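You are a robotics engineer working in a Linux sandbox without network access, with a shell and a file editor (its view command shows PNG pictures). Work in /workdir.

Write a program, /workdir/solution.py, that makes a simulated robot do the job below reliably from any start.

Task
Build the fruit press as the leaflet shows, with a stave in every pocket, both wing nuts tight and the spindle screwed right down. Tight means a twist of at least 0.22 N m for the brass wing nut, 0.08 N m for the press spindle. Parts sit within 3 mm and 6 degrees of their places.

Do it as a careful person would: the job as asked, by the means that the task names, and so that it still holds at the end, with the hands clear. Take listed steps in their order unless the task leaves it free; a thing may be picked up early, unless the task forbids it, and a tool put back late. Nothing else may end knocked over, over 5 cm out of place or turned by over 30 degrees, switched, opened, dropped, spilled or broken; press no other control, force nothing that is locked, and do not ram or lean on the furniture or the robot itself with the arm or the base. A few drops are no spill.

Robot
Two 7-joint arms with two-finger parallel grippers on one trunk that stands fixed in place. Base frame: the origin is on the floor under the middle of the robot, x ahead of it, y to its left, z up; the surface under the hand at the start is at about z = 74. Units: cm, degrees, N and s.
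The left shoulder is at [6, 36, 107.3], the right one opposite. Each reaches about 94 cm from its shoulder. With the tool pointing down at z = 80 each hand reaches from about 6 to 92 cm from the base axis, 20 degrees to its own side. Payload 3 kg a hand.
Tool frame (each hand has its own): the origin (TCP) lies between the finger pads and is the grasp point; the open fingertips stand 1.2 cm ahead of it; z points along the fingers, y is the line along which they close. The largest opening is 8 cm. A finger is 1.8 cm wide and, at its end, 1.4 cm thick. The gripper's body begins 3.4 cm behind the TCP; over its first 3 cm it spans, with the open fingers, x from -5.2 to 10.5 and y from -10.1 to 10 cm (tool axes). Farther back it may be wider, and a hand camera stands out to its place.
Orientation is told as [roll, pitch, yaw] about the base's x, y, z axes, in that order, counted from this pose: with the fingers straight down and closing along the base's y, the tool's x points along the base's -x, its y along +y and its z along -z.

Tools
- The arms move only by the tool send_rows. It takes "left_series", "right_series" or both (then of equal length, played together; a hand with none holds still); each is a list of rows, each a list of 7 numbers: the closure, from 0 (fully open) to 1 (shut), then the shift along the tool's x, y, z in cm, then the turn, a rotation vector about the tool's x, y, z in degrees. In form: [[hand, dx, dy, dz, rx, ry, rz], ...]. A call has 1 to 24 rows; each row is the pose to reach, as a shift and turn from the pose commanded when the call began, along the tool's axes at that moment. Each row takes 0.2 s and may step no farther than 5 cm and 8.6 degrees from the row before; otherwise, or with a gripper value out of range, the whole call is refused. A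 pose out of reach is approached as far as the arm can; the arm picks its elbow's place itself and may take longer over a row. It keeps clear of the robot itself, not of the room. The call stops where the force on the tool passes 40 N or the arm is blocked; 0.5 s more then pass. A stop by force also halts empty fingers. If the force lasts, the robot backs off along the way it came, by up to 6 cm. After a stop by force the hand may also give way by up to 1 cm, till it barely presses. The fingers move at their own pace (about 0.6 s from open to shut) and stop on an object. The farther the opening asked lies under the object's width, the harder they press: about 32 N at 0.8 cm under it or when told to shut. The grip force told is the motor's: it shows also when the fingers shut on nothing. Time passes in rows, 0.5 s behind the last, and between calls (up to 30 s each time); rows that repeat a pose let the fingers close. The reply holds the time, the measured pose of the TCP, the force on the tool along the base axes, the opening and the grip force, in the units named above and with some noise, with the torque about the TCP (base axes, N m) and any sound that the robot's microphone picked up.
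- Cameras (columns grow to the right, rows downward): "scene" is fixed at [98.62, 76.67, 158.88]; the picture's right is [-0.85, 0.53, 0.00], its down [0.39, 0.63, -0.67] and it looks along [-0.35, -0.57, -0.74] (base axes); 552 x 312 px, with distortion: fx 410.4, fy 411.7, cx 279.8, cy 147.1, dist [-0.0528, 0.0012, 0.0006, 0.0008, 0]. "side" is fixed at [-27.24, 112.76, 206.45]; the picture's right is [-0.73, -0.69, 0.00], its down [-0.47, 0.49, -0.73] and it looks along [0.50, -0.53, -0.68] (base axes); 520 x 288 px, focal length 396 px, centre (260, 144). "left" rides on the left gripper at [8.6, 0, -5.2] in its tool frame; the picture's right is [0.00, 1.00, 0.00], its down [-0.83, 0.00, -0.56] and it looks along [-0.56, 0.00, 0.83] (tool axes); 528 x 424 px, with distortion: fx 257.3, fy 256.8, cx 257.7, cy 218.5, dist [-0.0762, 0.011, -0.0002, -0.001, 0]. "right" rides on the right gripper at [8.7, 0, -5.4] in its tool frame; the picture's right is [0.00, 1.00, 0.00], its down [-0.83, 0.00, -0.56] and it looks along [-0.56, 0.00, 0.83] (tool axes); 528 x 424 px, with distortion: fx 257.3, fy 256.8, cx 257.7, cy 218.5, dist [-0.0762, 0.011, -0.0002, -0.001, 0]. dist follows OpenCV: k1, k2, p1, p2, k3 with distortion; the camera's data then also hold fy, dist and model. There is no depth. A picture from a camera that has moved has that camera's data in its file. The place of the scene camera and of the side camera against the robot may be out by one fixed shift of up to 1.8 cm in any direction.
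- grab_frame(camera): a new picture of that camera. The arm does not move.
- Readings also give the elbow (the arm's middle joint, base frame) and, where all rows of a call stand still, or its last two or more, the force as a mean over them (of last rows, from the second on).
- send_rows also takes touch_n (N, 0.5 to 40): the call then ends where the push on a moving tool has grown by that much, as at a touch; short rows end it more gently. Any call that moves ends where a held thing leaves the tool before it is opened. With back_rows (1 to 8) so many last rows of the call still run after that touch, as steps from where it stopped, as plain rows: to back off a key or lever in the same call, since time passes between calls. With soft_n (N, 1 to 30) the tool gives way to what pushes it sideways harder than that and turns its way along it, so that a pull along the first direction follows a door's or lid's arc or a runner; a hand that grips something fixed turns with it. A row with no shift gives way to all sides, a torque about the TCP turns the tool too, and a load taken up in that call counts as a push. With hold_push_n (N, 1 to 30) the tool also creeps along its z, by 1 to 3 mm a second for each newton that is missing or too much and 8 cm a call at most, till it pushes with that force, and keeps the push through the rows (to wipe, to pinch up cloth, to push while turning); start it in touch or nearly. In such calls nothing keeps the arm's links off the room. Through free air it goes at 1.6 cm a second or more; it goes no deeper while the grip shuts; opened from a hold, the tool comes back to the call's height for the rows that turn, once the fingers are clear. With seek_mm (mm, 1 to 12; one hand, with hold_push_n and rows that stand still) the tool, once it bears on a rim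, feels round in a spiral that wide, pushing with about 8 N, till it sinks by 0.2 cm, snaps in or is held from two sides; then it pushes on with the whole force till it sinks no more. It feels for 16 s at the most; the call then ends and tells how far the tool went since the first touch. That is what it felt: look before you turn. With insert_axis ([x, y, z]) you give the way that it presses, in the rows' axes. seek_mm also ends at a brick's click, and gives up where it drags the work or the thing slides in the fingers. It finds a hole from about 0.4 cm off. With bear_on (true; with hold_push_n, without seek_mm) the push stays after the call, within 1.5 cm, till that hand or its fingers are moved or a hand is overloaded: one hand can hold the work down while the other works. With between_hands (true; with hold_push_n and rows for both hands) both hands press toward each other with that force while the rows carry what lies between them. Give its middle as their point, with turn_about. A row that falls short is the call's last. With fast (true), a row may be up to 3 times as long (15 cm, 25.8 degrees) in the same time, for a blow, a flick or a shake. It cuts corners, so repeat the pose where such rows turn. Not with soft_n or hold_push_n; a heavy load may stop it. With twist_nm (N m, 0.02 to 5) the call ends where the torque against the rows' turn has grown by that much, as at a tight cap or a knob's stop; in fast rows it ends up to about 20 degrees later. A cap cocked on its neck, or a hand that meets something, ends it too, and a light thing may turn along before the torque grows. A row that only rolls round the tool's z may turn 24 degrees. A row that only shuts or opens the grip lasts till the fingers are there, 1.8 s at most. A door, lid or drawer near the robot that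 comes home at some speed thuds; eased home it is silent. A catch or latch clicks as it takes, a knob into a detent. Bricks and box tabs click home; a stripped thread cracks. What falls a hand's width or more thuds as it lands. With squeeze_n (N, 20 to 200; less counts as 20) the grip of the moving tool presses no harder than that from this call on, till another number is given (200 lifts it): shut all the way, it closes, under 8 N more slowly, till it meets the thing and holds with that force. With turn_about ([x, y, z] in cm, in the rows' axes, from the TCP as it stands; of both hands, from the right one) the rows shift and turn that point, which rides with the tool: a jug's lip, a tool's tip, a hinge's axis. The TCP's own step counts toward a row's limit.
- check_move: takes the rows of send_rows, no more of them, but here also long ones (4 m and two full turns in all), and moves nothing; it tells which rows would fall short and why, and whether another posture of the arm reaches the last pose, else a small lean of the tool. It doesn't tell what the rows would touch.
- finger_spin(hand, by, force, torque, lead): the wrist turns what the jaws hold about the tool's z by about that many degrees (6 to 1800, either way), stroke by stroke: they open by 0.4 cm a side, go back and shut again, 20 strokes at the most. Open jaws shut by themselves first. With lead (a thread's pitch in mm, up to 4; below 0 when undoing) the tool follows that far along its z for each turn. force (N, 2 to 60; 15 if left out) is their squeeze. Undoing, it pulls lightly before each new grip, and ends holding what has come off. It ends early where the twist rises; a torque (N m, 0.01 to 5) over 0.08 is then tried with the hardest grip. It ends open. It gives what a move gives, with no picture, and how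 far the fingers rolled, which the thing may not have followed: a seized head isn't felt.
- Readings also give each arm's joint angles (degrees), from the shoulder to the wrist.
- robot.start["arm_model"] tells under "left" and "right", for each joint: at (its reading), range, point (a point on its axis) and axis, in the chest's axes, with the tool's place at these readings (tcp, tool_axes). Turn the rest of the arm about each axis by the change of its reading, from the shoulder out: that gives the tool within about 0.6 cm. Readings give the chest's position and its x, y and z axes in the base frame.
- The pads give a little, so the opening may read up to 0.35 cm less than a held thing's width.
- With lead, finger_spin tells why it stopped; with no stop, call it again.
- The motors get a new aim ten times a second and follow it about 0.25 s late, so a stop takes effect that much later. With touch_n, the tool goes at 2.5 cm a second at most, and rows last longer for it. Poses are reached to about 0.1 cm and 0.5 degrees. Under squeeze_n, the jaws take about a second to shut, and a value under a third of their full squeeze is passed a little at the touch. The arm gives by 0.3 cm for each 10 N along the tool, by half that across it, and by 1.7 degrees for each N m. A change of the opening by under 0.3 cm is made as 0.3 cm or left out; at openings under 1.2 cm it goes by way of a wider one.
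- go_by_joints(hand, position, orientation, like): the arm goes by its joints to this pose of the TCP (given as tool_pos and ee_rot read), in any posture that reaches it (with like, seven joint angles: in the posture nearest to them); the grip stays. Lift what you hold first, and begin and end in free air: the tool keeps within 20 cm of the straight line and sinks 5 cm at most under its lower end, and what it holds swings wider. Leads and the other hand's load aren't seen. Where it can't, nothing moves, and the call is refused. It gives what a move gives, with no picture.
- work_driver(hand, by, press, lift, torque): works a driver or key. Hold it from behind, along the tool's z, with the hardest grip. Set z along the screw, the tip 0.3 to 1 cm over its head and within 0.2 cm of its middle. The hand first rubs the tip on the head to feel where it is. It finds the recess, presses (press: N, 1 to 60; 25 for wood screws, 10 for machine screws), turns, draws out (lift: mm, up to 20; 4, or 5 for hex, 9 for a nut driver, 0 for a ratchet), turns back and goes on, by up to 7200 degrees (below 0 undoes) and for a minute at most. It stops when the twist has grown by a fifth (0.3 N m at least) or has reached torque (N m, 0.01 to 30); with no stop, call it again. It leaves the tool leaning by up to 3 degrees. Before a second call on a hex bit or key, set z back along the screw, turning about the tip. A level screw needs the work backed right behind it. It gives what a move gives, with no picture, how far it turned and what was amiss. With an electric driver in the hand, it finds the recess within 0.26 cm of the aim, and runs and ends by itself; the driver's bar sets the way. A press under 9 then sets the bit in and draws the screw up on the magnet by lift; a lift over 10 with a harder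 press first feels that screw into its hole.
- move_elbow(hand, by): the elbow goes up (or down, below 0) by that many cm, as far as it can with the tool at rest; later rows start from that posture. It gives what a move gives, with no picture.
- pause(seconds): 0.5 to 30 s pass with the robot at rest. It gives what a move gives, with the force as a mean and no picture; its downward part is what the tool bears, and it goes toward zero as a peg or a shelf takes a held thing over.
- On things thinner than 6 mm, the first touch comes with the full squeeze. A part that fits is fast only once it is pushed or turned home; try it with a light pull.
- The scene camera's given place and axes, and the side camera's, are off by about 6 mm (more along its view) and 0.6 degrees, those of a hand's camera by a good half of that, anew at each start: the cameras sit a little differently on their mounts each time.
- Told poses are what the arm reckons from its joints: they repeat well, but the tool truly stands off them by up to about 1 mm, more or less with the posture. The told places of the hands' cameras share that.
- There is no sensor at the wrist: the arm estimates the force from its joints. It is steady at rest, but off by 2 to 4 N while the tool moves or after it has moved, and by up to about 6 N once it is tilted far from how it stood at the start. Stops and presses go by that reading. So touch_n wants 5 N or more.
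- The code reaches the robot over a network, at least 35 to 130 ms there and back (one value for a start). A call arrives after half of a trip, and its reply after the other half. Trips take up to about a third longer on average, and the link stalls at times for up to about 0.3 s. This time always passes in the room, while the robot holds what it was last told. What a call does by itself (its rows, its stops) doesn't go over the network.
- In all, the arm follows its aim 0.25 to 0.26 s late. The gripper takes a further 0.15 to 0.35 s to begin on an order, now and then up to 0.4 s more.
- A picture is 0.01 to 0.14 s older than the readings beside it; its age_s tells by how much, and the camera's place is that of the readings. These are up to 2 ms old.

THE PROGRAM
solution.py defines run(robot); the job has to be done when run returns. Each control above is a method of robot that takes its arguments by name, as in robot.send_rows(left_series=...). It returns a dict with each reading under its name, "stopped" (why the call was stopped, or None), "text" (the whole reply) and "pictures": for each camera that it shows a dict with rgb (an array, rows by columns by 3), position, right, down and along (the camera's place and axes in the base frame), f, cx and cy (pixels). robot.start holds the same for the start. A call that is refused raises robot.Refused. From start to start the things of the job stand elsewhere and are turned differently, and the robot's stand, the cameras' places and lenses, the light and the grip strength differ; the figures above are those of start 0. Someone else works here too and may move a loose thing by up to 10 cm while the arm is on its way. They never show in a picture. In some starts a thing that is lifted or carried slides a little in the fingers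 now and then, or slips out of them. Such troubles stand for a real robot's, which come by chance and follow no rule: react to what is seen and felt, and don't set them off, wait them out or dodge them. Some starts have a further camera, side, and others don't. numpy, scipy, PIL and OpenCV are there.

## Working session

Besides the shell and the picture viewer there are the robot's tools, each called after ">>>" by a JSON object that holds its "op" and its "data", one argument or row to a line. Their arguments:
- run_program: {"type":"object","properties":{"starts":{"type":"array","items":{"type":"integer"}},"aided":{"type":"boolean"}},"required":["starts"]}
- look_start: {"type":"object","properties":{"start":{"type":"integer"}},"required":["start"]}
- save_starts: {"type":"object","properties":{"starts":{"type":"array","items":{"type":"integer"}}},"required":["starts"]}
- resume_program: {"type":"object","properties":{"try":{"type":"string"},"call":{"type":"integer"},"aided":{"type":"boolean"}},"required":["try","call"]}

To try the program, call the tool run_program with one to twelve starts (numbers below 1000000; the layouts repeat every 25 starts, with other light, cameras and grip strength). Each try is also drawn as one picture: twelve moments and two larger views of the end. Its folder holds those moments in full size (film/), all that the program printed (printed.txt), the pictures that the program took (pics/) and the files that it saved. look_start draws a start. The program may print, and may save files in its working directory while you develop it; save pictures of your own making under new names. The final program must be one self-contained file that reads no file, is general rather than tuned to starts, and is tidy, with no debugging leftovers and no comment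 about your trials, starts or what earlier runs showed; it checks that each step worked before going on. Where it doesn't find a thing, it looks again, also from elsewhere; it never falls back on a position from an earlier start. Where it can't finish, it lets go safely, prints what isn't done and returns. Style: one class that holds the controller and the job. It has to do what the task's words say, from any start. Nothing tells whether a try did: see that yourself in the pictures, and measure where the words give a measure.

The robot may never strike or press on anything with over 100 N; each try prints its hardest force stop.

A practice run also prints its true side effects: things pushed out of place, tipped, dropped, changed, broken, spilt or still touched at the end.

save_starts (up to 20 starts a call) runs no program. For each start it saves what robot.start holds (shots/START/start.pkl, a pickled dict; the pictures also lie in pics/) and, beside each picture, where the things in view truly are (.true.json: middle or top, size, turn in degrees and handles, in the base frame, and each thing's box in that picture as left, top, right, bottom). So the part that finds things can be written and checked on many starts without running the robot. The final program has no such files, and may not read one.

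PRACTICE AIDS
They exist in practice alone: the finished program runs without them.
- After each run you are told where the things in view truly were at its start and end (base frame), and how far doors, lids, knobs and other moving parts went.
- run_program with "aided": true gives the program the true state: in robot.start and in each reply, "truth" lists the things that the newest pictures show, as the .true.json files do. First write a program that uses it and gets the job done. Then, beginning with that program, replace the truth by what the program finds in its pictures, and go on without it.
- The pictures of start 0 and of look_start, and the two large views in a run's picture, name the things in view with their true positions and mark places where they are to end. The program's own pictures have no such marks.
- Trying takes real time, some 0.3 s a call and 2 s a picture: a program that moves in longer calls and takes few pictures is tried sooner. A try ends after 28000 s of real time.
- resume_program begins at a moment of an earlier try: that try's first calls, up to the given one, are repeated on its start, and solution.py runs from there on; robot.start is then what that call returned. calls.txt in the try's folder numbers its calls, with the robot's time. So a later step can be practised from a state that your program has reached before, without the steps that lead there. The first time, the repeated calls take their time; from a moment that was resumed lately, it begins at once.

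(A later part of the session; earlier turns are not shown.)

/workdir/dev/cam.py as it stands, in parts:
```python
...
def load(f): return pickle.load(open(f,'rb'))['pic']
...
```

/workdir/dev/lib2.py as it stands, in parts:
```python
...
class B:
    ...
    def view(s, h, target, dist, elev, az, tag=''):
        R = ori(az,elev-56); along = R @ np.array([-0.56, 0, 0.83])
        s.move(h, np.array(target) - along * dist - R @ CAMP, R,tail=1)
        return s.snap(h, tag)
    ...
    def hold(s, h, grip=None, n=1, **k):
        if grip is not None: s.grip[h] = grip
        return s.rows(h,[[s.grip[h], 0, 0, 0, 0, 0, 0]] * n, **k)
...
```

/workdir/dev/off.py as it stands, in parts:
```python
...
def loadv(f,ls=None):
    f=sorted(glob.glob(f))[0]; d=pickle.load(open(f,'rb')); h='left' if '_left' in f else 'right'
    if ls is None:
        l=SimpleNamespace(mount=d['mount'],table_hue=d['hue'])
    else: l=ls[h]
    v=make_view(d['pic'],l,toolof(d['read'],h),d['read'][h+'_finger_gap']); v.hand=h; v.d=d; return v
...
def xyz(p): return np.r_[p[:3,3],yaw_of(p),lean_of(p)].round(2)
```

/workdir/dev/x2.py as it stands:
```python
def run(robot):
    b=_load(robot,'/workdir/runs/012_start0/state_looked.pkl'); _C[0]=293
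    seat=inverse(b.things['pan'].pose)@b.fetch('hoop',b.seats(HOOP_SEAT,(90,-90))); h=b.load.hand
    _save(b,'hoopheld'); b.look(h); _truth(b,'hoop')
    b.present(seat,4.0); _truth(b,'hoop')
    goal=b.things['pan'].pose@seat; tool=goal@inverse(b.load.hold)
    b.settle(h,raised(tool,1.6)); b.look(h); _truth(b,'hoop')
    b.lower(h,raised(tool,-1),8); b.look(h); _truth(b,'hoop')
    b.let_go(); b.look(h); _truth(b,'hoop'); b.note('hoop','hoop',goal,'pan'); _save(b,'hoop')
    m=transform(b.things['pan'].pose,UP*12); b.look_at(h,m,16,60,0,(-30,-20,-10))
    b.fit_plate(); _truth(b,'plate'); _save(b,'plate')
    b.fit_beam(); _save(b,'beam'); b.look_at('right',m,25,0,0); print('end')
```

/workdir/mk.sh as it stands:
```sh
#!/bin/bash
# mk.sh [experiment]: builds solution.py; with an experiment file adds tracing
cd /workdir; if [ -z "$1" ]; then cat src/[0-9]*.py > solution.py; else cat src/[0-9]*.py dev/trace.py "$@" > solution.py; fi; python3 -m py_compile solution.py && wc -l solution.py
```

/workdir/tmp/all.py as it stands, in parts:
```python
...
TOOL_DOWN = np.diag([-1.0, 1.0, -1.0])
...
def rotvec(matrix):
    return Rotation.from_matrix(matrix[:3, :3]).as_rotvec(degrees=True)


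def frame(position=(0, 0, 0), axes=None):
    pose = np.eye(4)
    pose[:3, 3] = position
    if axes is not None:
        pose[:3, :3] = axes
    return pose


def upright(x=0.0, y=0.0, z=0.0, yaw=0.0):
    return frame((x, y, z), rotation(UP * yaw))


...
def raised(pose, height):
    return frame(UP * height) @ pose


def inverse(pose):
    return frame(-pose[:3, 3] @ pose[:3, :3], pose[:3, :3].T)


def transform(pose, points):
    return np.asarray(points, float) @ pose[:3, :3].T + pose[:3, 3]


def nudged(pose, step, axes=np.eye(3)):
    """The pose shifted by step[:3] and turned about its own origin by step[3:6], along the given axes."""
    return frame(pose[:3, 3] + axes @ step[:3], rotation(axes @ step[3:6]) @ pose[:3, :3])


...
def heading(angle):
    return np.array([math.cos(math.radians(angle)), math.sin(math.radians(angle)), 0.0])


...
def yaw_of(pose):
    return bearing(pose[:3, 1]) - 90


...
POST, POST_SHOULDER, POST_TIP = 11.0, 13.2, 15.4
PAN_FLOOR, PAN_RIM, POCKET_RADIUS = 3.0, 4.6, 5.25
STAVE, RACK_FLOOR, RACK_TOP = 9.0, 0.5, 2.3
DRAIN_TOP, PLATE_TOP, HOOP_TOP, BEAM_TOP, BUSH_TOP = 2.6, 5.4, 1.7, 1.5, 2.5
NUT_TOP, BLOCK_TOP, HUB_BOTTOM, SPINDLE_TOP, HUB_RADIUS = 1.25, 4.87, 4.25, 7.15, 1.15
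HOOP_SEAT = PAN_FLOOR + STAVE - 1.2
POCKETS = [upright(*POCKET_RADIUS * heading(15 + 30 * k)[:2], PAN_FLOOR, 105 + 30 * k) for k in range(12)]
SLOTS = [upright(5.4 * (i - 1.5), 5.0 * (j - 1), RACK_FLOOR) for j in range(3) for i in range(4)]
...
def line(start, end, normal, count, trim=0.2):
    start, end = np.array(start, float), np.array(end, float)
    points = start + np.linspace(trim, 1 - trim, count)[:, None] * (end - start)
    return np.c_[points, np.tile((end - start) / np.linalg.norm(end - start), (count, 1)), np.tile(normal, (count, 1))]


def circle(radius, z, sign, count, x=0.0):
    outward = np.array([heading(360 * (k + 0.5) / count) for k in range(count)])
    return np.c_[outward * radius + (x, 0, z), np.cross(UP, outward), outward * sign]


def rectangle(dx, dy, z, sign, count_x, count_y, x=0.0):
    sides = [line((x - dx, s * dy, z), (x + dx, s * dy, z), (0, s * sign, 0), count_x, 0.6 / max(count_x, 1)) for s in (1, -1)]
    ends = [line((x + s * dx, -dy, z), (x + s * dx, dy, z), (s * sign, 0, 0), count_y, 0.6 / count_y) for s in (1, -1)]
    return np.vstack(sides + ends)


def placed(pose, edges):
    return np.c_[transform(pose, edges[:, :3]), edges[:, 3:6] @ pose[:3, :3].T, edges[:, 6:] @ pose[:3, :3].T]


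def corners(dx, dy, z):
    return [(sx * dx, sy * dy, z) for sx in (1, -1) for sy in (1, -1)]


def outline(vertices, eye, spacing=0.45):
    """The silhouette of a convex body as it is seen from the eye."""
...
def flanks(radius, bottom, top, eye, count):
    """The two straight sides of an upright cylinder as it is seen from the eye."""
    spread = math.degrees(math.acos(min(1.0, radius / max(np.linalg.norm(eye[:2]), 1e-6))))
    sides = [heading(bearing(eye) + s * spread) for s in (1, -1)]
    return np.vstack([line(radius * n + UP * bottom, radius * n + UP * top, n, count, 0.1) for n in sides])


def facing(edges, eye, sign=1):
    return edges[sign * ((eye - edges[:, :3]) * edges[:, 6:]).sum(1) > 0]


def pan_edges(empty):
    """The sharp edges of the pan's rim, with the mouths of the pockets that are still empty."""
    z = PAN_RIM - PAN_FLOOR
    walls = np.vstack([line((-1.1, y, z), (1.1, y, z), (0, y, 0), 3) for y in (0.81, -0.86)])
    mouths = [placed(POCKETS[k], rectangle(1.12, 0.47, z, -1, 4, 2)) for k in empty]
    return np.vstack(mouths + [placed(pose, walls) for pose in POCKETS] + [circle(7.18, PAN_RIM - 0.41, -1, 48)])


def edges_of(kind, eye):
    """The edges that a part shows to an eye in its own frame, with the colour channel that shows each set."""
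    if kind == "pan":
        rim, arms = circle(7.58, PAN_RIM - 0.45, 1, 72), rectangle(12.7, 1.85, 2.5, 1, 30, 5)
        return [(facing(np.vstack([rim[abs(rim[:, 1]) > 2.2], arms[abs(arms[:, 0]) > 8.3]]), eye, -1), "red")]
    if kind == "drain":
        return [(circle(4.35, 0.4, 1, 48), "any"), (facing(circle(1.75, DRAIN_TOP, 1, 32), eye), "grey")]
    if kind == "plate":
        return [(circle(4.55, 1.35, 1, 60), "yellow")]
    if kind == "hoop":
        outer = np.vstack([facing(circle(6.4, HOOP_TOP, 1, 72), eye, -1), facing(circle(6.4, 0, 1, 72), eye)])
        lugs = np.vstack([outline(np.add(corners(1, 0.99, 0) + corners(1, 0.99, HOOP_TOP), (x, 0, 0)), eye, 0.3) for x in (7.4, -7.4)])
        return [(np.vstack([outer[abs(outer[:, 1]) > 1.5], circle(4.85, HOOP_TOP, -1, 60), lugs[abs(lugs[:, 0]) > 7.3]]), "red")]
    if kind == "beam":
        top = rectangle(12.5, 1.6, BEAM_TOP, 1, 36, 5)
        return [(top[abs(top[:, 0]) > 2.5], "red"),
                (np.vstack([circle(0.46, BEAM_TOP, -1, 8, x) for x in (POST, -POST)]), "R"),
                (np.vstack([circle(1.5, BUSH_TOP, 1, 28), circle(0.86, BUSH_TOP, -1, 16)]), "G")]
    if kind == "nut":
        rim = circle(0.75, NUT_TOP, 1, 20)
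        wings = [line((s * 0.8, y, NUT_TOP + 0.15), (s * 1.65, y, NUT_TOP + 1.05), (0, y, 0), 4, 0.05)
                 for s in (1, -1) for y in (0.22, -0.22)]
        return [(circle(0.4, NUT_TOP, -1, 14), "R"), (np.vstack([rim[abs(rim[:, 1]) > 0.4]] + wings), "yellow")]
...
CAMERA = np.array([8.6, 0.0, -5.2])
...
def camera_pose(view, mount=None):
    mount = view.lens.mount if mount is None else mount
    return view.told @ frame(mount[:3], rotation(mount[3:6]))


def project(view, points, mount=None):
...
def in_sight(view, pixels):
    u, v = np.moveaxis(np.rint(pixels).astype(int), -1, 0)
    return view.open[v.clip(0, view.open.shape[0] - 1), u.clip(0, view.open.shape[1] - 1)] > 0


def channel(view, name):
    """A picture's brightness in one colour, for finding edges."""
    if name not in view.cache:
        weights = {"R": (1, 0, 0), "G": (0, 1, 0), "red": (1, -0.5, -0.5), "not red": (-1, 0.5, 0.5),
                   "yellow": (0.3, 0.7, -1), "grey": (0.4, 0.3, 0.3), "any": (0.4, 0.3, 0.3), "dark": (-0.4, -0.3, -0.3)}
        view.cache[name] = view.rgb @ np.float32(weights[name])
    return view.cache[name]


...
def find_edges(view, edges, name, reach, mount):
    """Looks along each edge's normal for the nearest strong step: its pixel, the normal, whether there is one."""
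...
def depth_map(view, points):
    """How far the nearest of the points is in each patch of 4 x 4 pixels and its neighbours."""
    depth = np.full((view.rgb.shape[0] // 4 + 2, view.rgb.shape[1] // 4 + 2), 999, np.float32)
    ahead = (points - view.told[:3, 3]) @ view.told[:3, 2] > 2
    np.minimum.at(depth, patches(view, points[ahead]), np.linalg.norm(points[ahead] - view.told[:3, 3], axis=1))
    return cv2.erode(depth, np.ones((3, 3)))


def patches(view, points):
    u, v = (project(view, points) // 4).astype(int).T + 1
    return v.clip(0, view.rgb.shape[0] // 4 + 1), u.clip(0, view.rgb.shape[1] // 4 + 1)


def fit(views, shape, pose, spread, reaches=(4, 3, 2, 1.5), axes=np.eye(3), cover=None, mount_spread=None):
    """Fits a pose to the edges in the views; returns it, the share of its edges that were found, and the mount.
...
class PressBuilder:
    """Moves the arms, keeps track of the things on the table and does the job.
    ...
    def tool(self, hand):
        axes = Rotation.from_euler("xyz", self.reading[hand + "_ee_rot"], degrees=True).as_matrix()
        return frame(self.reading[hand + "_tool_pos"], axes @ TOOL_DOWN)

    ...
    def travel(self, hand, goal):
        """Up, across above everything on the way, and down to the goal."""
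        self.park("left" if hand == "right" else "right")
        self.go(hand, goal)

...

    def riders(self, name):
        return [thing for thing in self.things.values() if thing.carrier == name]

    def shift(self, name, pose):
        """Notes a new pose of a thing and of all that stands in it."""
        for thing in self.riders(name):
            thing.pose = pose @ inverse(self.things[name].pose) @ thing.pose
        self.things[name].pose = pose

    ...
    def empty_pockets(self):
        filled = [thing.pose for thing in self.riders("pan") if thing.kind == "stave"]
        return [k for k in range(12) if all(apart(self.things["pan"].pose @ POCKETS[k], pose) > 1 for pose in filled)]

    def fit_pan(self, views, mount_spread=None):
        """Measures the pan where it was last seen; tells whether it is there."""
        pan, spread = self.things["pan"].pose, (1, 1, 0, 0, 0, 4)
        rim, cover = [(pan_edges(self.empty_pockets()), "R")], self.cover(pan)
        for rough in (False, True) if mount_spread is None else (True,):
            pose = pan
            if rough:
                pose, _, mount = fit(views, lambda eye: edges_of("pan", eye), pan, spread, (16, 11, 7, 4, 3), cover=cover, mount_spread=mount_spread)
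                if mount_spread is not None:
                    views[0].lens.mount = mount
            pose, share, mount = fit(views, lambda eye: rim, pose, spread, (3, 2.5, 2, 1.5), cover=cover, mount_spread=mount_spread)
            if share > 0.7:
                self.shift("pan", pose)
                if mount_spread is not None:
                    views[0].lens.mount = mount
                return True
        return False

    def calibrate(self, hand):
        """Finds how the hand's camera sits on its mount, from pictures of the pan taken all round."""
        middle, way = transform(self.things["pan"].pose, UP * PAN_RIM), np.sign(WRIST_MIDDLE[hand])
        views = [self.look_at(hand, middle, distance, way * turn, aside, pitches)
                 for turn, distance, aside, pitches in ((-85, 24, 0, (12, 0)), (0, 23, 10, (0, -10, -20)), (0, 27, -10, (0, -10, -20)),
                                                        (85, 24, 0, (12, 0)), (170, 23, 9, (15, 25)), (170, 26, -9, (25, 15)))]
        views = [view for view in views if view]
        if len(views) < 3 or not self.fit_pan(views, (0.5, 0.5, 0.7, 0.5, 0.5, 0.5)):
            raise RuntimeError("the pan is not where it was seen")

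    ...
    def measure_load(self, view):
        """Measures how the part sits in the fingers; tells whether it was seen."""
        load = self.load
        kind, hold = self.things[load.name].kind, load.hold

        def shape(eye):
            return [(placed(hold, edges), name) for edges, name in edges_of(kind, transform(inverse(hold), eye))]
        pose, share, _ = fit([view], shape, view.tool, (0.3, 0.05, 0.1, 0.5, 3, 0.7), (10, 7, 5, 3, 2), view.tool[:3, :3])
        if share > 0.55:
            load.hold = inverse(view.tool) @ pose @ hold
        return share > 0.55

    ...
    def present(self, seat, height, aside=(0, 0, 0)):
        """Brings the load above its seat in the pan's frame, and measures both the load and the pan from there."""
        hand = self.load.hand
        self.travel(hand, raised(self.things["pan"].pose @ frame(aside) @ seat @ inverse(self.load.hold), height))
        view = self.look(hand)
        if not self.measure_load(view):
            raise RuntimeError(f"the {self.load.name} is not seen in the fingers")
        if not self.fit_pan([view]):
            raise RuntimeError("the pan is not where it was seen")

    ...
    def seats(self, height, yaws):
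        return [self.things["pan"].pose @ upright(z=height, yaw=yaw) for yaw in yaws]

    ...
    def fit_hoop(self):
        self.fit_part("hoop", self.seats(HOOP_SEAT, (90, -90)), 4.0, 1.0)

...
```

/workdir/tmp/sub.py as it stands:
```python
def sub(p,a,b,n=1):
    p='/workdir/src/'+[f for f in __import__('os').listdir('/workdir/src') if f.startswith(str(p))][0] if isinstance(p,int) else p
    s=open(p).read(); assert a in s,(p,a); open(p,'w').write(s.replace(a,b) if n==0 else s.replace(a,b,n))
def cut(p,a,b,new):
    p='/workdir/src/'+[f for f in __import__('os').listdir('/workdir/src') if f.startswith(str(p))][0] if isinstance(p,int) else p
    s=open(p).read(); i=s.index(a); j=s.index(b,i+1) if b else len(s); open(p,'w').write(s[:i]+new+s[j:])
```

View /workdir/tmp/o.png

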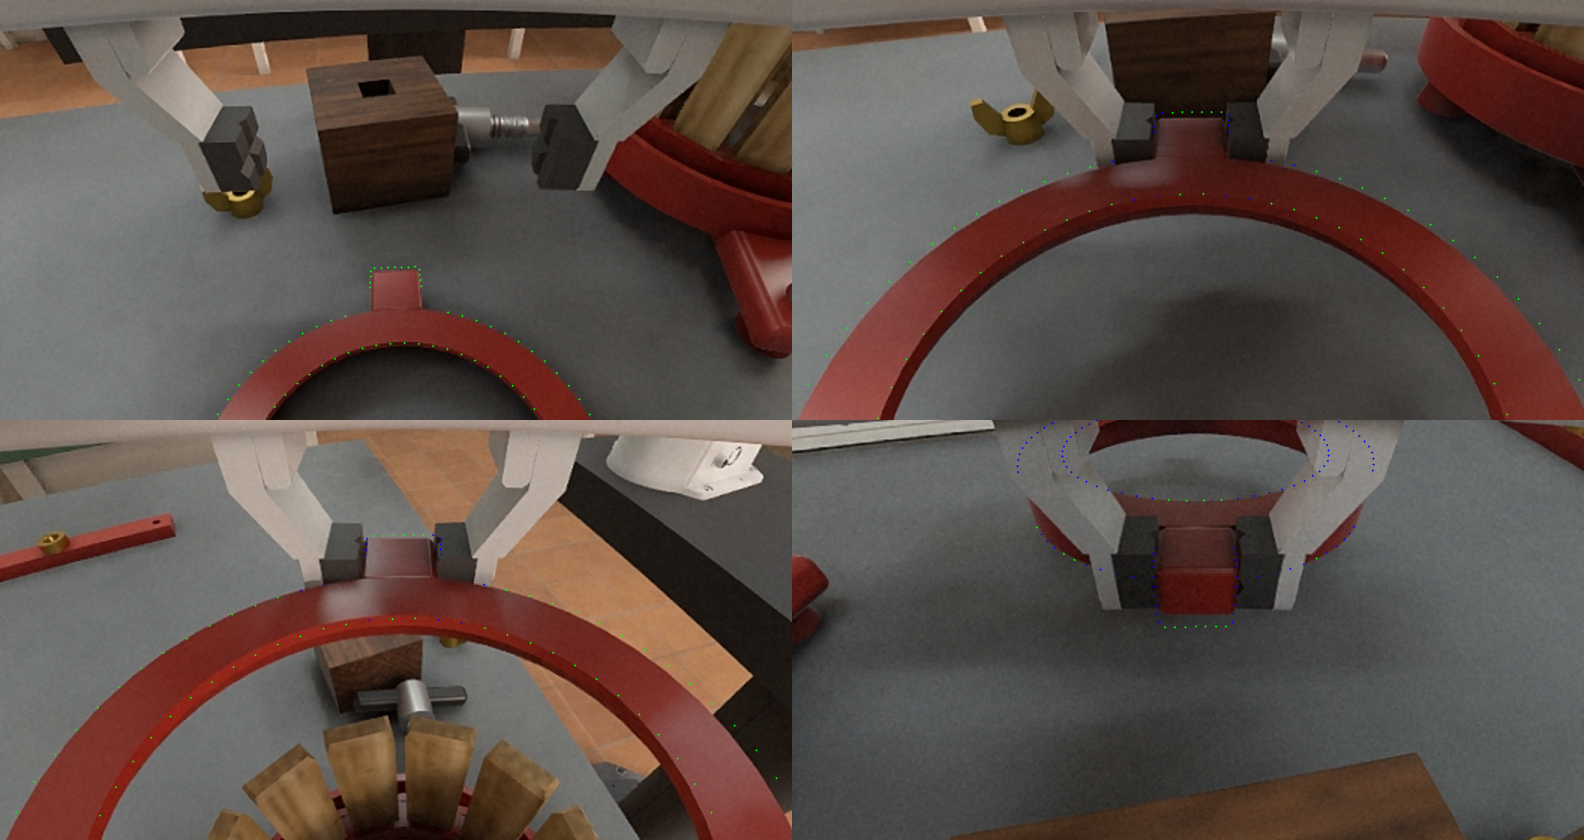

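```bash
cd /workdir && cat > tmp/dim.py <<'E'
exec(open('/workdir/dev/off.py').read())
from scipy.optimize import least_squares
def dims(items,shape,p0,spread,reaches=(6,4,3,2,2)):
    """items: (views,pose); shape(eye,params)"""
    p=np.array(p0,float); D=np.zeros((len(items),6)); sp=np.array(spread,float); fr=np.flatnonzero(sp)
    for reach in reaches:
        obs=[]
        for i,(views,pose) in enumerate(items):
            now=nudged(pose,D[i])
            for v in views:
                eye=transform(inverse(now),camera_pose(v)[:3,3])
                for j,(E,ch,keep) in enumerate(shape(eye,p)):
                    W=placed(now,E); px,n,g=find_edges(v,W,ch,reach,None); ok=keep&g&in_sight(v,project(v,W[:,:3])); obs.append((i,v,eye,j,ok,px,n,(keep&in_sight(v,project(v,W[:,:3]))).sum()))
        def res(x,split=False):
            q=x[:len(p)]; d=np.zeros_like(D); d[:,fr]=x[len(p):].reshape(len(items),-1)
            r=[((project(v,transform(nudged(items[i][1],d[i]),shape(eye,q)[j][0][:,:3]))-px)*n).sum(1)[ok] for i,v,eye,j,ok,px,n,_ in obs]
            return r if split else np.concatenate(r+[(d[:,fr]/sp[fr]).ravel()*.3,(q-p0)*.5])
        x=least_squares(res,np.r_[p,D[:,fr].ravel()],loss='cauchy',f_scale=reach/4).x; p=x[:len(p)]; D[:,fr]=x[len(p):].reshape(len(items),-1)
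    r=res(x,True)
    for j in sorted({o[3] for o in obs}):
        a=np.concatenate([q for q,o in zip(r,obs) if o[3]==j]); print(' set',j,'n',sum(o[7] for o in obs if o[3]==j),'inl',(abs(a)<1).sum(),'med',np.median(abs(a)).round(2) if len(a) else None)
    print('params',p); return p,[nudged(it[1],d) for it,d in zip(items,D)]
def face(E,eye,s=1): return s*((eye-E[:,:3])*E[:,6:]).sum(1)>0
E
cat > tmp/c4.py <<'E'
exec(open('/workdir/tmp/dim.py').read())
items=[]
for f in ('014_start0/v001','014_start0/v002','014_start0/v003','013_start0/v001','013_start0/v002','013_start0/v003'):
    v=loadv(f'runs/{f}_*.pkl')
    if v.d['load']:
        p=v.tool@v.d['load'].hold
        if '014' in f: p=frame((-0.12,0,0))@p
    else: p=upright(72.51,-11.68,74,-185.1)
    items.append(([v],p))
def shape(eye,p):
    ro,ri,top,lip,lx,lz,lw=p
    a=circle(ro,top,1,72); b=circle(ro,0,1,72); c=circle(ri,top,-1,60); d=circle(ri,lip,-1,60)
    e=np.vstack([line((s*lx,-lw,top),(s*lx,lw,top),(s,0,0),5) for s in (1,-1)]); f=np.vstack([line((s*lx,-lw,lz),(s*lx,lw,lz),(s,0,0),5) for s in (1,-1)])
    g=np.vstack([line((s*7,t*lw,top),(s*lx,t*lw,top),(0,t,0),4) for s in (1,-1) for t in (1,-1)])
    return [(a,'red',face(a,eye,-1)&(abs(a[:,1])>1.5)),(b,'red',face(b,eye)&(abs(b[:,1])>1.5)),(c,'red',face(c,eye,-1)),(d,'red',face(d,eye)),(e,'red',face(e,eye,-1)),(f,'red',face(f,eye)),(g,'red',face(g,eye,-1))]
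p,P=dims(items,shape,[6.4,4.85,1.7,1.4,8.4,0.6,1.0],(0.2,0.2,0.03,0,0,0.5))
for it,q in zip(items,P): print(xyz(q),xyz(it[1]))
# posts
import glob
views=[loadv(f) for f in sorted(glob.glob('runs/012_start0/v0*.pkl'))[1:24:2]]+[loadv(f'runs/012_start0/v02{k}_*') for k in (5,6)]+[loadv('runs/013_start0/v003*')]
def shape(eye,p):
    x,r,zs,rs,zt,rt=p; out=[]
    F=np.vstack([placed(upright(s*x),flanks(r,5,12.8,eye-(s*11,0,0),8)) for s in (1,-1)]); out.append((F,'any',np.ones(len(F),bool)))
    C=np.vstack([circle(r,zs,1,16,s*x) for s in (1,-1)]); out.append((C,'any',face(C,eye)))
    S=np.vstack([placed(upright(s*x),flanks(rs,14,15.1,eye-(s*11,0,0),3)) for s in (1,-1)]); out.append((S,'any',np.ones(len(S),bool)))
    T=np.vstack([circle(rt,zt,1,8,s*x) for s in (1,-1)]); out.append((T,'any',face(T,eye,-1)))
    return out
p,P=dims([([v],upright(57.94,8.05,74,-17.32)) for v in views],shape,[11,.9,13.2,.4,15.4,.3],(0.05,0.05,0,0,0,0.3),(3,2,2))
for q in P: print(xyz(q))
E
python3 tmp/c4.py
```

```text
 set 0 n 137 inl 124 med 0.12
 set 1 n 26 inl 26 med 0.15
 set 2 n 32 inl 31 med 0.08
 set 3 n 165 inl 138 med 0.22
 set 4 n 20 inl 20 med 0.23
 set 5 n 15 inl 15 med 0.11
 set 6 n 24 inl 24 med 0.11
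params [6.334 4.901 1.705 1.393 8.228 0.308 0.965]
[  72.46  -11.66   73.93 -184.96    0.  ] [  72.51  -11.68   74.   -185.1     0.  ]
[  72.5   -11.67   76.36 -184.99    0.4 ] [  72.55  -11.66   76.47 -185.02    0.4 ]
[  57.8     7.99   88.76 -107.66    0.22] [  57.81    8.09   88.78 -107.62    0.22]
[  72.37  -11.66   74.12 -185.28    0.  ] [  72.51  -11.68   74.   -185.1     0.  ]
[  72.43  -11.71   76.43 -185.24    0.2 ] [  72.49  -11.68   76.41 -185.26    0.2 ]
[  57.81    8.06   88.87 -107.29    0.14] [  57.93    8.09   88.83 -107.46    0.14]
 set 0 n 480 inl 451 med 0.12
 set 1 n 226 inl 208 med 0.15
 set 2 n 170 inl 124 med 0.35
 set 3 n 108 inl 94 med 0.19
params [10.979  0.891 13.206  0.383 15.414  0.3  ]
[ 57.95   8.09  74.   -17.35   0.  ]
[ 57.93   8.08  74.   -17.33   0.  ]
[ 57.95   8.04  74.   -17.33   0.  ]
[ 57.95   8.    74.   -17.33   0.  ]
[ 57.97   8.06  74.   -17.29   0.  ]
[ 57.98   8.03  74.   -17.25   0.  ]
[ 58.     8.07  74.   -17.34   0.  ]
[ 57.97   8.08  74.   -17.42   0.  ]
[ 57.96   8.04  74.   -17.46   0.  ]
[ 57.92   8.07  74.   -17.44   0.  ]
[ 57.99   8.13  74.   -17.53   0.  ]
[ 57.94   8.1   74.   -17.38   0.  ]
[ 57.94   8.06  74.   -17.5    0.  ]
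[ 57.98   8.1   74.   -17.42   0.  ]
[ 57.96   8.08  74.   -17.43   0.  ]
```

```bash
cd /workdir && python3 - <<'E'
exec(open('/workdir/tmp/sub.py').read())
cut(2,'''    if kind == "hoop":
        outer''','    if kind == "beam":','''    if kind == "hoop":
        outer = np.vstack([facing(circle(6.35, HOOP_TOP, 1, 72), eye, -1), facing(circle(6.35, 0, 1, 72), eye)])
        inner = np.vstack([facing(circle(4.88, HOOP_TOP, -1, 60), eye, -1), facing(circle(4.88, HOOP_LIP, -1, 60), eye)])
        lugs = np.vstack([outline(np.add(corners(1, 0.97, 0.3) + corners(1, 0.97, HOOP_TOP), (x, 0, 0)), eye, 0.25) for x in (7.25, -7.25)])
        return [(np.vstack([outer[abs(outer[:, 1]) > 1.5], inner, lugs[abs(lugs[:, 0]) > 7]]), "red")]
''')
sub(2,'HOOP_SEAT = PAN_FLOOR + STAVE - 1.2\n','HOOP_LIP = 1.4\nHOOP_SEAT = PAN_FLOOR + STAVE - HOOP_LIP\n')
sub(2,'''def edges_of(''','''def post_edges(eye, bare):
    """The sides of the posts and, while they are bare, their shoulders and studs."""
    def post(eye):
        top = [facing(circle(0.89, POST_SHOULDER, 1, 16), eye), flanks(0.385, POST_SHOULDER + 0.8, POST_TIP - 0.3, eye, 3),
               facing(circle(0.3, POST_TIP, 1, 8), eye, -1)]
        return np.vstack([flanks(0.89, 5, POST_SHOULDER - 0.4, eye, 10)] + top * bare)
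    return np.vstack([placed(upright(x), post(eye - (x, 0, 0))) for x in (POST, -POST)])


def edges_of(''')
sub(6,'''        rim, cover = [(pan_edges(self.empty_pockets()), "R")], self.cover(pan)
''','''        rim, cover, bare = pan_edges(self.empty_pockets()), self.cover(pan), not self.fitted("beam")
''')
sub(6,'''fit(views, lambda eye: rim, pose, spread, (3, 2.5, 2, 1.5), cover=cover, mount_spread=mount_spread)''','''fit(views, lambda eye: [(rim, "R"), (post_edges(eye, bare), "any")], pose, spread, (3, 2.5, 2, 1.5),
                                     cover=cover, mount_spread=mount_spread)''')
sub(6,'''    def riders(self''','''    def fitted(self, name):
        return self.things[name].carrier == "pan"

    def riders(self''')
sub(7,'''        self.travel(hand, raised(self.things["pan"].pose @ frame(aside) @ seat @ inverse(self.load.hold), height))
''','''        tool = raised(self.things["pan"].pose @ frame(aside) @ seat @ inverse(self.load.hold), height)
        outward = heading(yaw_of(tool) + 180)
        beyond = (transform(tool, CAMERA) - self.things["pan"].pose[:3, 3]) @ outward
        self.travel(hand, frame(outward * max(0.0, 7 - beyond)) @ tool)
''')
sub(8,'self.seats(HOOP_SEAT, (90, -90)), 4.0, 1.0)','self.seats(HOOP_SEAT, (90, -90)), 7.0, HOOP_LIP)')
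E
sed -i 's/b.present(seat,4.0)/b.present(seat,7.0)/; s/raised(tool,1.6)/raised(tool,1.9)/' dev/x2.py; ./mk.sh dev/x2.py
```

```text
1153 solution.py
```

>>> {"op": "resume_program", "data": {
  "try": "012_start0",
  "call": 293,
  "aided": true
}}

```text
start 0: the program crashed; ended at 437 s after 17 calls; force stops 0; side effects: press hoop is still touched; picture: runs/015_start0/film.png
truly, at the start (base frame, cm): press pan middle [67.7, 14.7, 81.7], turned -173.0 degrees; drain plate middle [89.2, 35.8, 75.3], turned 173.0 degrees; beech stave middle [49.4, 49.0, 79.0], turned -86.0 degrees; beech stave middle [49.7, 43.6, 79.0], turned -86.0 degrees; beech stave middle [50.1, 38.2, 79.0], turned -86.0 degrees; beech stave middle [50.5, 32.8, 79.0], turned -86.0 degrees; beech stave middle [54.4, 49.3, 79.0], turned -86.0 degrees; beech stave middle [54.7, 43.9, 79.0], turned -86.0 degrees; beech stave middle [55.1, 38.6, 79.0], turned -86.0 degrees; beech stave middle [55.5, 33.2, 79.0], turned -86.0 degrees; beech stave middle [59.3, 49.7, 79.0], turned -86.0 degrees; beech stave middle [59.7, 44.3, 79.0], turned -86.0 degrees; beech stave middle [60.1, 38.9, 79.0], turned -86.0 degrees; beech stave middle [60.5, 33.5, 79.0], turned -86.0 degrees; red hoop middle [72.5, -11.6, 74.8], turned -95.0 degrees; pressure plate middle [71.2, 47.6, 76.7], turned -87.0 degrees
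truly, at the end (base frame, cm): press pan middle [58.4, 9.3, 81.7], turned 163.0 degrees; drain plate middle [58.1, 8.1, 78.3], turned -40.0 degrees; beech stave middle [53.5, 10.9, 81.5], turned -122.0 degrees; beech stave middle [55.5, 12.8, 81.5], turned -152.0 degrees; beech stave middle [58.2, 13.4, 81.5], turned -3.0 degrees; beech stave middle [60.8, 12.6, 81.5], turned -33.0 degrees; beech stave middle [62.7, 10.5, 81.5], turned -62.0 degrees; beech stave middle [63.3, 7.9, 81.5], turned -92.0 degrees; beech stave middle [62.4, 5.3, 81.5], turned -122.0 degrees; beech stave middle [60.5, 3.5, 81.5], turned -152.0 degrees; beech stave middle [57.8, 2.8, 81.5], turned -2.0 degrees; beech stave middle [55.2, 3.6, 81.5], turned -32.0 degrees; beech stave middle [53.3, 5.6, 81.5], turned -62.0 degrees; beech stave middle [52.8, 8.3, 81.5], turned -92.0 degrees; red hoop middle [59.7, 13.7, 92.4], turned -17.0 degrees; pressure plate middle [71.2, 47.6, 76.7], turned -87.0 degrees
     v1 fit share 0.88 moved [-0.01  0.08  0.  ] [0.   0.   2.51] 
    lower left -0.05 err [-0.01  0.02] [-0.18  0.22  0.09] c301 t427.5 l [  64.96  -10.99   75.45 -184.9     0.28] F[0.0, -0.9, 2.2] M[-0.01, 0.12, 0.04] gap 3.81
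  took hoop cost 1.9 at [  72.49  -11.67   74.   -184.99    0.  ] c304 t430.7 l [  64.94  -10.96   77.98 -184.9     0.36] F[-0.2, 0.1, -1.6] M[0.08, 0.24, 0.0] gap 1.97
== STATE hoopheld after call 304
   T red hoop [72.5, -11.6, 77.3] -95.0 0 [76.4, 78.2]
     v3 fit share 0.56 moved [0.08 0.31 0.11] [-1.4  -0.44  0.62] 
    hold [ 7.86 -0.07  1.52] [-1.14 -1.2  -0.53]
     v3 fit share 0.52 moved [0.01 0.01 0.  ] [0.   0.   0.33] 
     v3 fit share 0.97 moved [0.   0.03 0.  ] [0.   0.   0.49] 
     v3 fit share 0.52 moved [ 0.01 -0.02  0.  ] [ 0.    0.   -0.16] 
    pan False [ 57.92   8.07  74.   -17.62   0.  ]
Traceback (most recent call last):
  File "solution.py", line 1146, in run
    b.present(seat,7.0); _truth(b,'hoop')
    ~~~~~~~~~^^^^^^^^^^
  File "solution.py", line 992, in present
    raise RuntimeError("the pan is not where it was seen")
RuntimeError: the pan is not where it was seen
```

```bash
cd /workdir && cat > tmp/vw.py <<'E'
exec(open('/workdir/dev/off.py').read())
def builder(v):
    b=PressBuilder.__new__(PressBuilder); d=v.d; b.things=d['things']; b.load=d['load']; b.reading=d['read']; b.front=d.get('front'); b.lens={'left':v.lens,'right':v.lens}; return b
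def marks(v,shape,pose,cover=None,reach=2,sc=2,im=None):
    if im is None: im=cv2.resize(v.rgb[:,:,::-1].astype(np.uint8),None,fx=sc,fy=sc,interpolation=cv2.INTER_CUBIC)
    eye=camera_pose(v)[:3,3]; depth=None if cover is None else depth_map(v,cover)
    for E,ch in shape(transform(inverse(pose),eye)):
        W=placed(pose,E); px=project(v,W[:,:3]); ok=in_sight(v,px)
        if depth is not None: ok&=np.linalg.norm(W[:,:3]-v.told[:3,3],axis=1)<depth[patches(v,W[:,:3])]+1.8
        if not len(W): continue
        q,n,g=find_edges(v,W,ch,reach,None); good=g&(abs(((q-px)*n).sum(1))<1)
        for u,o,k in zip((px+.5)*sc-.5,ok,good): cv2.circle(im,(int(round(u[0])),int(round(u[1]))),2 if o else 1,((0,255,0) if k else (0,255,255)) if o else (255,0,0),-1)
    return im
E
python3 - <<'E'
exec(open('/workdir/tmp/vw.py').read())
v=loadv('runs/015_start0/v003*'); b=builder(v); pan=upright(57.94,8.07,74,-17.33)
im=marks(v,lambda e:[(pan_edges([]),'R'),(post_edges(e,True),'any')],pan,b.cover(pan))
im=marks(v,lambda e:edges_of('hoop',e),v.tool@b.load.hold,im=im)
cv2.imwrite('tmp/o.png',im[::-1,::-1])
E
```

```text
(no output)
```

View /workdir/tmp/o.png

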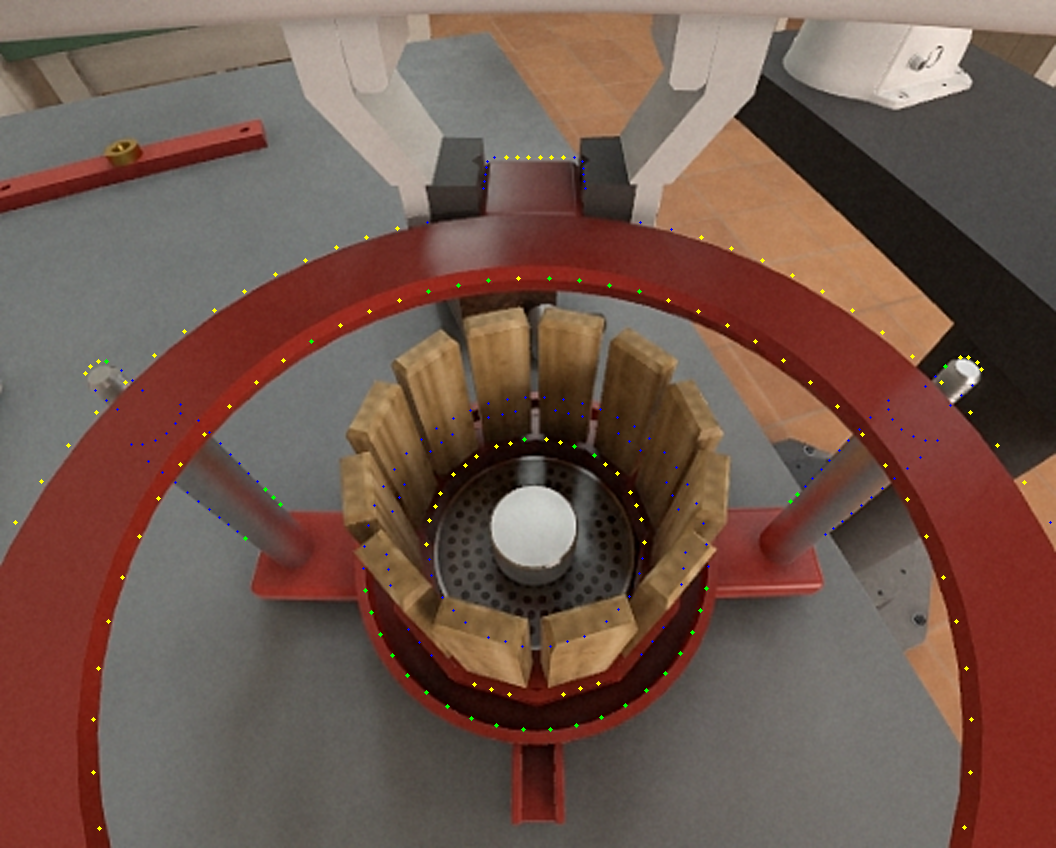

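```bash
cd /workdir && python3 - <<'E'
exec(open('/workdir/tmp/sub.py').read())
cut(2,'def pan_edges','def post_edges','''def pan_edges(empty):
    """The sharp edges of the pan's rim and of the pockets that are still empty."""
    z = PAN_RIM - PAN_FLOOR
    pocket = np.vstack([rectangle(1.12, 0.47, z, -1, 4, 2)] + [line((-1.1, y, z), (1.1, y, z), (0, y, 0), 3) for y in (0.81, -0.86)])
    return np.vstack([placed(POCKETS[k], pocket) for k in empty] + [circle(7.18, PAN_RIM - 0.41, -1, 48)])


''')
cut(6,'    def fit_pan','    def calibrate','''    def fit_pan(self, views, mount_spread=None):
        """Measures the pan where it was last seen; tells whether it is there."""
        pan, spread, empty = self.things["pan"].pose, (1, 1, 0, 0, 0, 4), self.empty_pockets()
        cover = self.cover(pan, "pan")

        def shape(eye):
            sharp = [(pan_edges(empty), "R"), (post_edges(eye, not self.fitted("beam")), "any")]
            return sharp if len(empty) > 6 else sharp + edges_of("pan", eye)
        for rough in (False, True) if mount_spread is None else (True,):
            pose = pan
            if rough:
                pose, _, mount = fit(views, lambda eye: edges_of("pan", eye), pan, spread, (16, 11, 7, 4, 3), cover=cover, mount_spread=mount_spread)
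                if mount_spread is not None:
                    views[0].lens.mount = mount
            pose, share, mount = fit(views, shape, pose, spread, (3, 2.5, 2, 1.5), cover=cover, mount_spread=mount_spread)
            if share > 0.6:
                self.shift("pan", pose)
                if mount_spread is not None:
                    views[0].lens.mount = mount
                return True
        return False

''')
exec(open('/workdir/tmp/vw.py').read())
_f=fit
def fit(*a,**k):
    r=_f(*a,**k); print('  share %.2f'%r[1],end=''); return r
for f in sorted(glob.glob('runs/012_start0/v0*.pkl'))[1:24:4]+['runs/012_start0/v025*','runs/012_start0/v026*','runs/013_start0/v003*','runs/015_start0/v003*']:
    v=loadv(f); b=builder(v); print(b.fit_pan([v]),xyz(b.things['pan'].pose))
h0=b.load.hold.copy()
for sp in ((0.3, 0.05, 0.1, 0.5, 3, 0.7),(0.3,0.15,0.2,0.5,3,0.7)):
  for re in ((10,7,5,3,2),(16,12,9,7,5,3,2)):
    b.load.hold=h0
    pose,share,_=fit([v],lambda eye:[(placed(h0,e),n) for e,n in edges_of('hoop',transform(inverse(h0),eye))],v.tool,sp,re,v.tool[:3,:3]); h=inverse(v.tool)@pose@h0; print(h[:3,3],rotvec(h@frame(axes=TOOL_DOWN)),xyz(pose@h0))
print(h0[:3,3],v.lens.mount,[t for t in v.d['truth'] if 'hoop' in t['name']])
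im=marks(v,lambda e:edges_of('hoop',e),v.tool@h)
cv2.imwrite('tmp/o.png',im[::-1,::-1])
E
```

```text
  share 0.97True [ 57.93   8.07  74.   -17.28   0.  ]
  share 0.95True [ 57.96   8.02  74.   -17.29   0.  ]
  share 0.96True [ 57.96   8.06  74.   -17.28   0.  ]
  share 0.94True [ 57.97   8.05  74.   -17.3    0.  ]
  share 0.91True [ 57.96   8.01  74.   -17.42   0.  ]
  share 0.90True [ 57.95   8.07  74.   -17.19   0.  ]
  share 0.93True [ 57.95   8.06  74.   -17.46   0.  ]
  share 0.95True [ 57.97   8.13  74.   -17.45   0.  ]
  share 0.89True [ 57.98   8.12  74.   -17.38   0.  ]
  share 0.84True [ 57.92   8.09  74.   -17.17   0.  ]
  share 0.56[ 7.863 -0.071  1.523] [-1.143 -1.203 -0.527] [  59.72   14.05   91.58 -106.96    1.52]
  share 0.84[7.539 0.032 1.564] [-0.182 -0.036  0.257] [  59.72   13.71   91.54 -107.76    0.1 ]
  share 0.56[ 7.858 -0.077  1.524] [-1.206 -1.19  -0.363] [  59.71   14.05   91.58 -107.13    1.55]
  share 0.71[7.587 0.011 1.565] [-0.343 -0.281 -0.039] [  59.71   13.77   91.54 -107.46    0.3 ]
[7.578 0.    1.47 ] [-0.107 -0.384 -1.058 -0.338 -0.095  0.174] [{'name': 'red hoop', 'centre': [59.7, 13.7, 92.4], 'size': [12.8, 16.8, 1.7], 'yaw': -17.0, 'tilt': 0, 'foot_top_z': [91.5, 93.3]}]
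```

View /workdir/tmp/o.png

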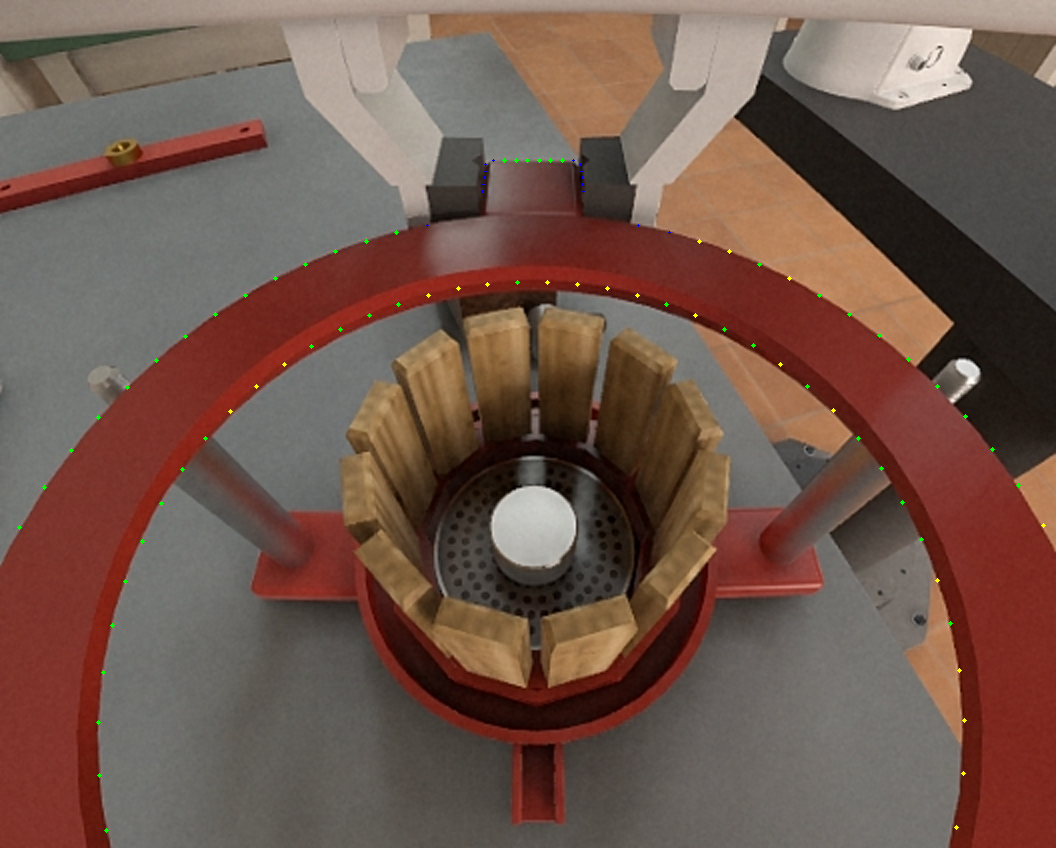

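```bash
cd /workdir && python3 - <<'E'
exec(open('/workdir/tmp/sub.py').read())
sub(3,'"red": (1, -0.5, -0.5), "not red": (-1, 0.5, 0.5),','"red": (0.8, -1.1, 0),')
sub(2,'''        inner = np.vstack([facing(circle(4.88, HOOP_TOP, -1, 60), eye, -1), facing(circle(4.88, HOOP_LIP, -1, 60), eye)])
''','''        lip = facing(circle(4.88, HOOP_LIP, -1, 60), eye)
        inner = np.vstack([facing(circle(4.88, HOOP_TOP, -1, 60), eye, -1), lip[((eye - lip[:, :3]) * lip[:, 6:]).sum(1) < 0.6 * (eye[2] - HOOP_LIP)]])
''')
cut(6,'        pose, share, _ = fit([view], shape, view.tool',None,'''        pose, share, _ = max((fit([view], shape, view.tool, (0.3, 0.08, 0.12, 0.5, 3, 0.7), reaches, view.tool[:3, :3])
                              for reaches in ((7, 5, 3, 2), (18, 13, 9, 7, 5, 3, 2))), key=lambda result: result[1])
        if share > 0.55:
            load.hold = inverse(view.tool) @ pose @ hold
        return share > 0.55

''')
exec(open('/workdir/tmp/vw.py').read())
_f=fit
def fit(*a,**k):
    r=_f(*a,**k); print('  share %.2f'%r[1],end=''); return r
for f in ['013_start0/v002','013_start0/v003','014_start0/v002','014_start0/v003','015_start0/v002','015_start0/v003','011_start0/v002','011_start0/v004','011_start0/v006']:
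    v=loadv('runs/'+f+'*'); b=builder(v); h0=b.load.hold.copy(); print(b.measure_load(v),h0[:3,3],b.load.hold[:3,3],rotvec(b.load.hold@inverse(h0)))
E
./mk.sh dev/x2.py
```

```text
  share 1.00  share 1.00True [-7.564  0.     1.633] [-7.496 -0.057  1.678] [0.073 0.703 0.35 ]
  share 1.00  share 0.75True [-7.564  0.     1.633] [-7.54   0.092  1.753] [-0.06   1.14  -0.404]
  share 0.92  share 0.92True [7.59  0.    1.497] [7.261 0.043 1.621] [0.127 1.11  0.259]
  share 1.00  share 1.00True [7.59  0.    1.497] [ 7.357 -0.063  1.606] [-0.346 -0.03  -0.221]
  share 0.97  share 0.97True [7.578 0.    1.47 ] [7.395 0.045 1.601] [0.135 1.178 0.124]
  share 1.00  share 1.00True [7.578 0.    1.47 ] [7.483 0.027 1.593] [0.079 0.01  0.177]
  share 1.00  share 1.00True [-0.788  0.     1.986] [-0.773 -0.009  1.867] [ 0.043 -1.318  0.033]
  share 1.00  share 1.00True [-0.043  0.     8.708] [-0.171 -0.023  8.721] [0.138 0.157 0.011]
  share 0.95  share 0.95True [-0.045  0.     8.701] [0.167 0.092 8.606] [-0.04  -0.842  0.182]
1157 solution.py
```

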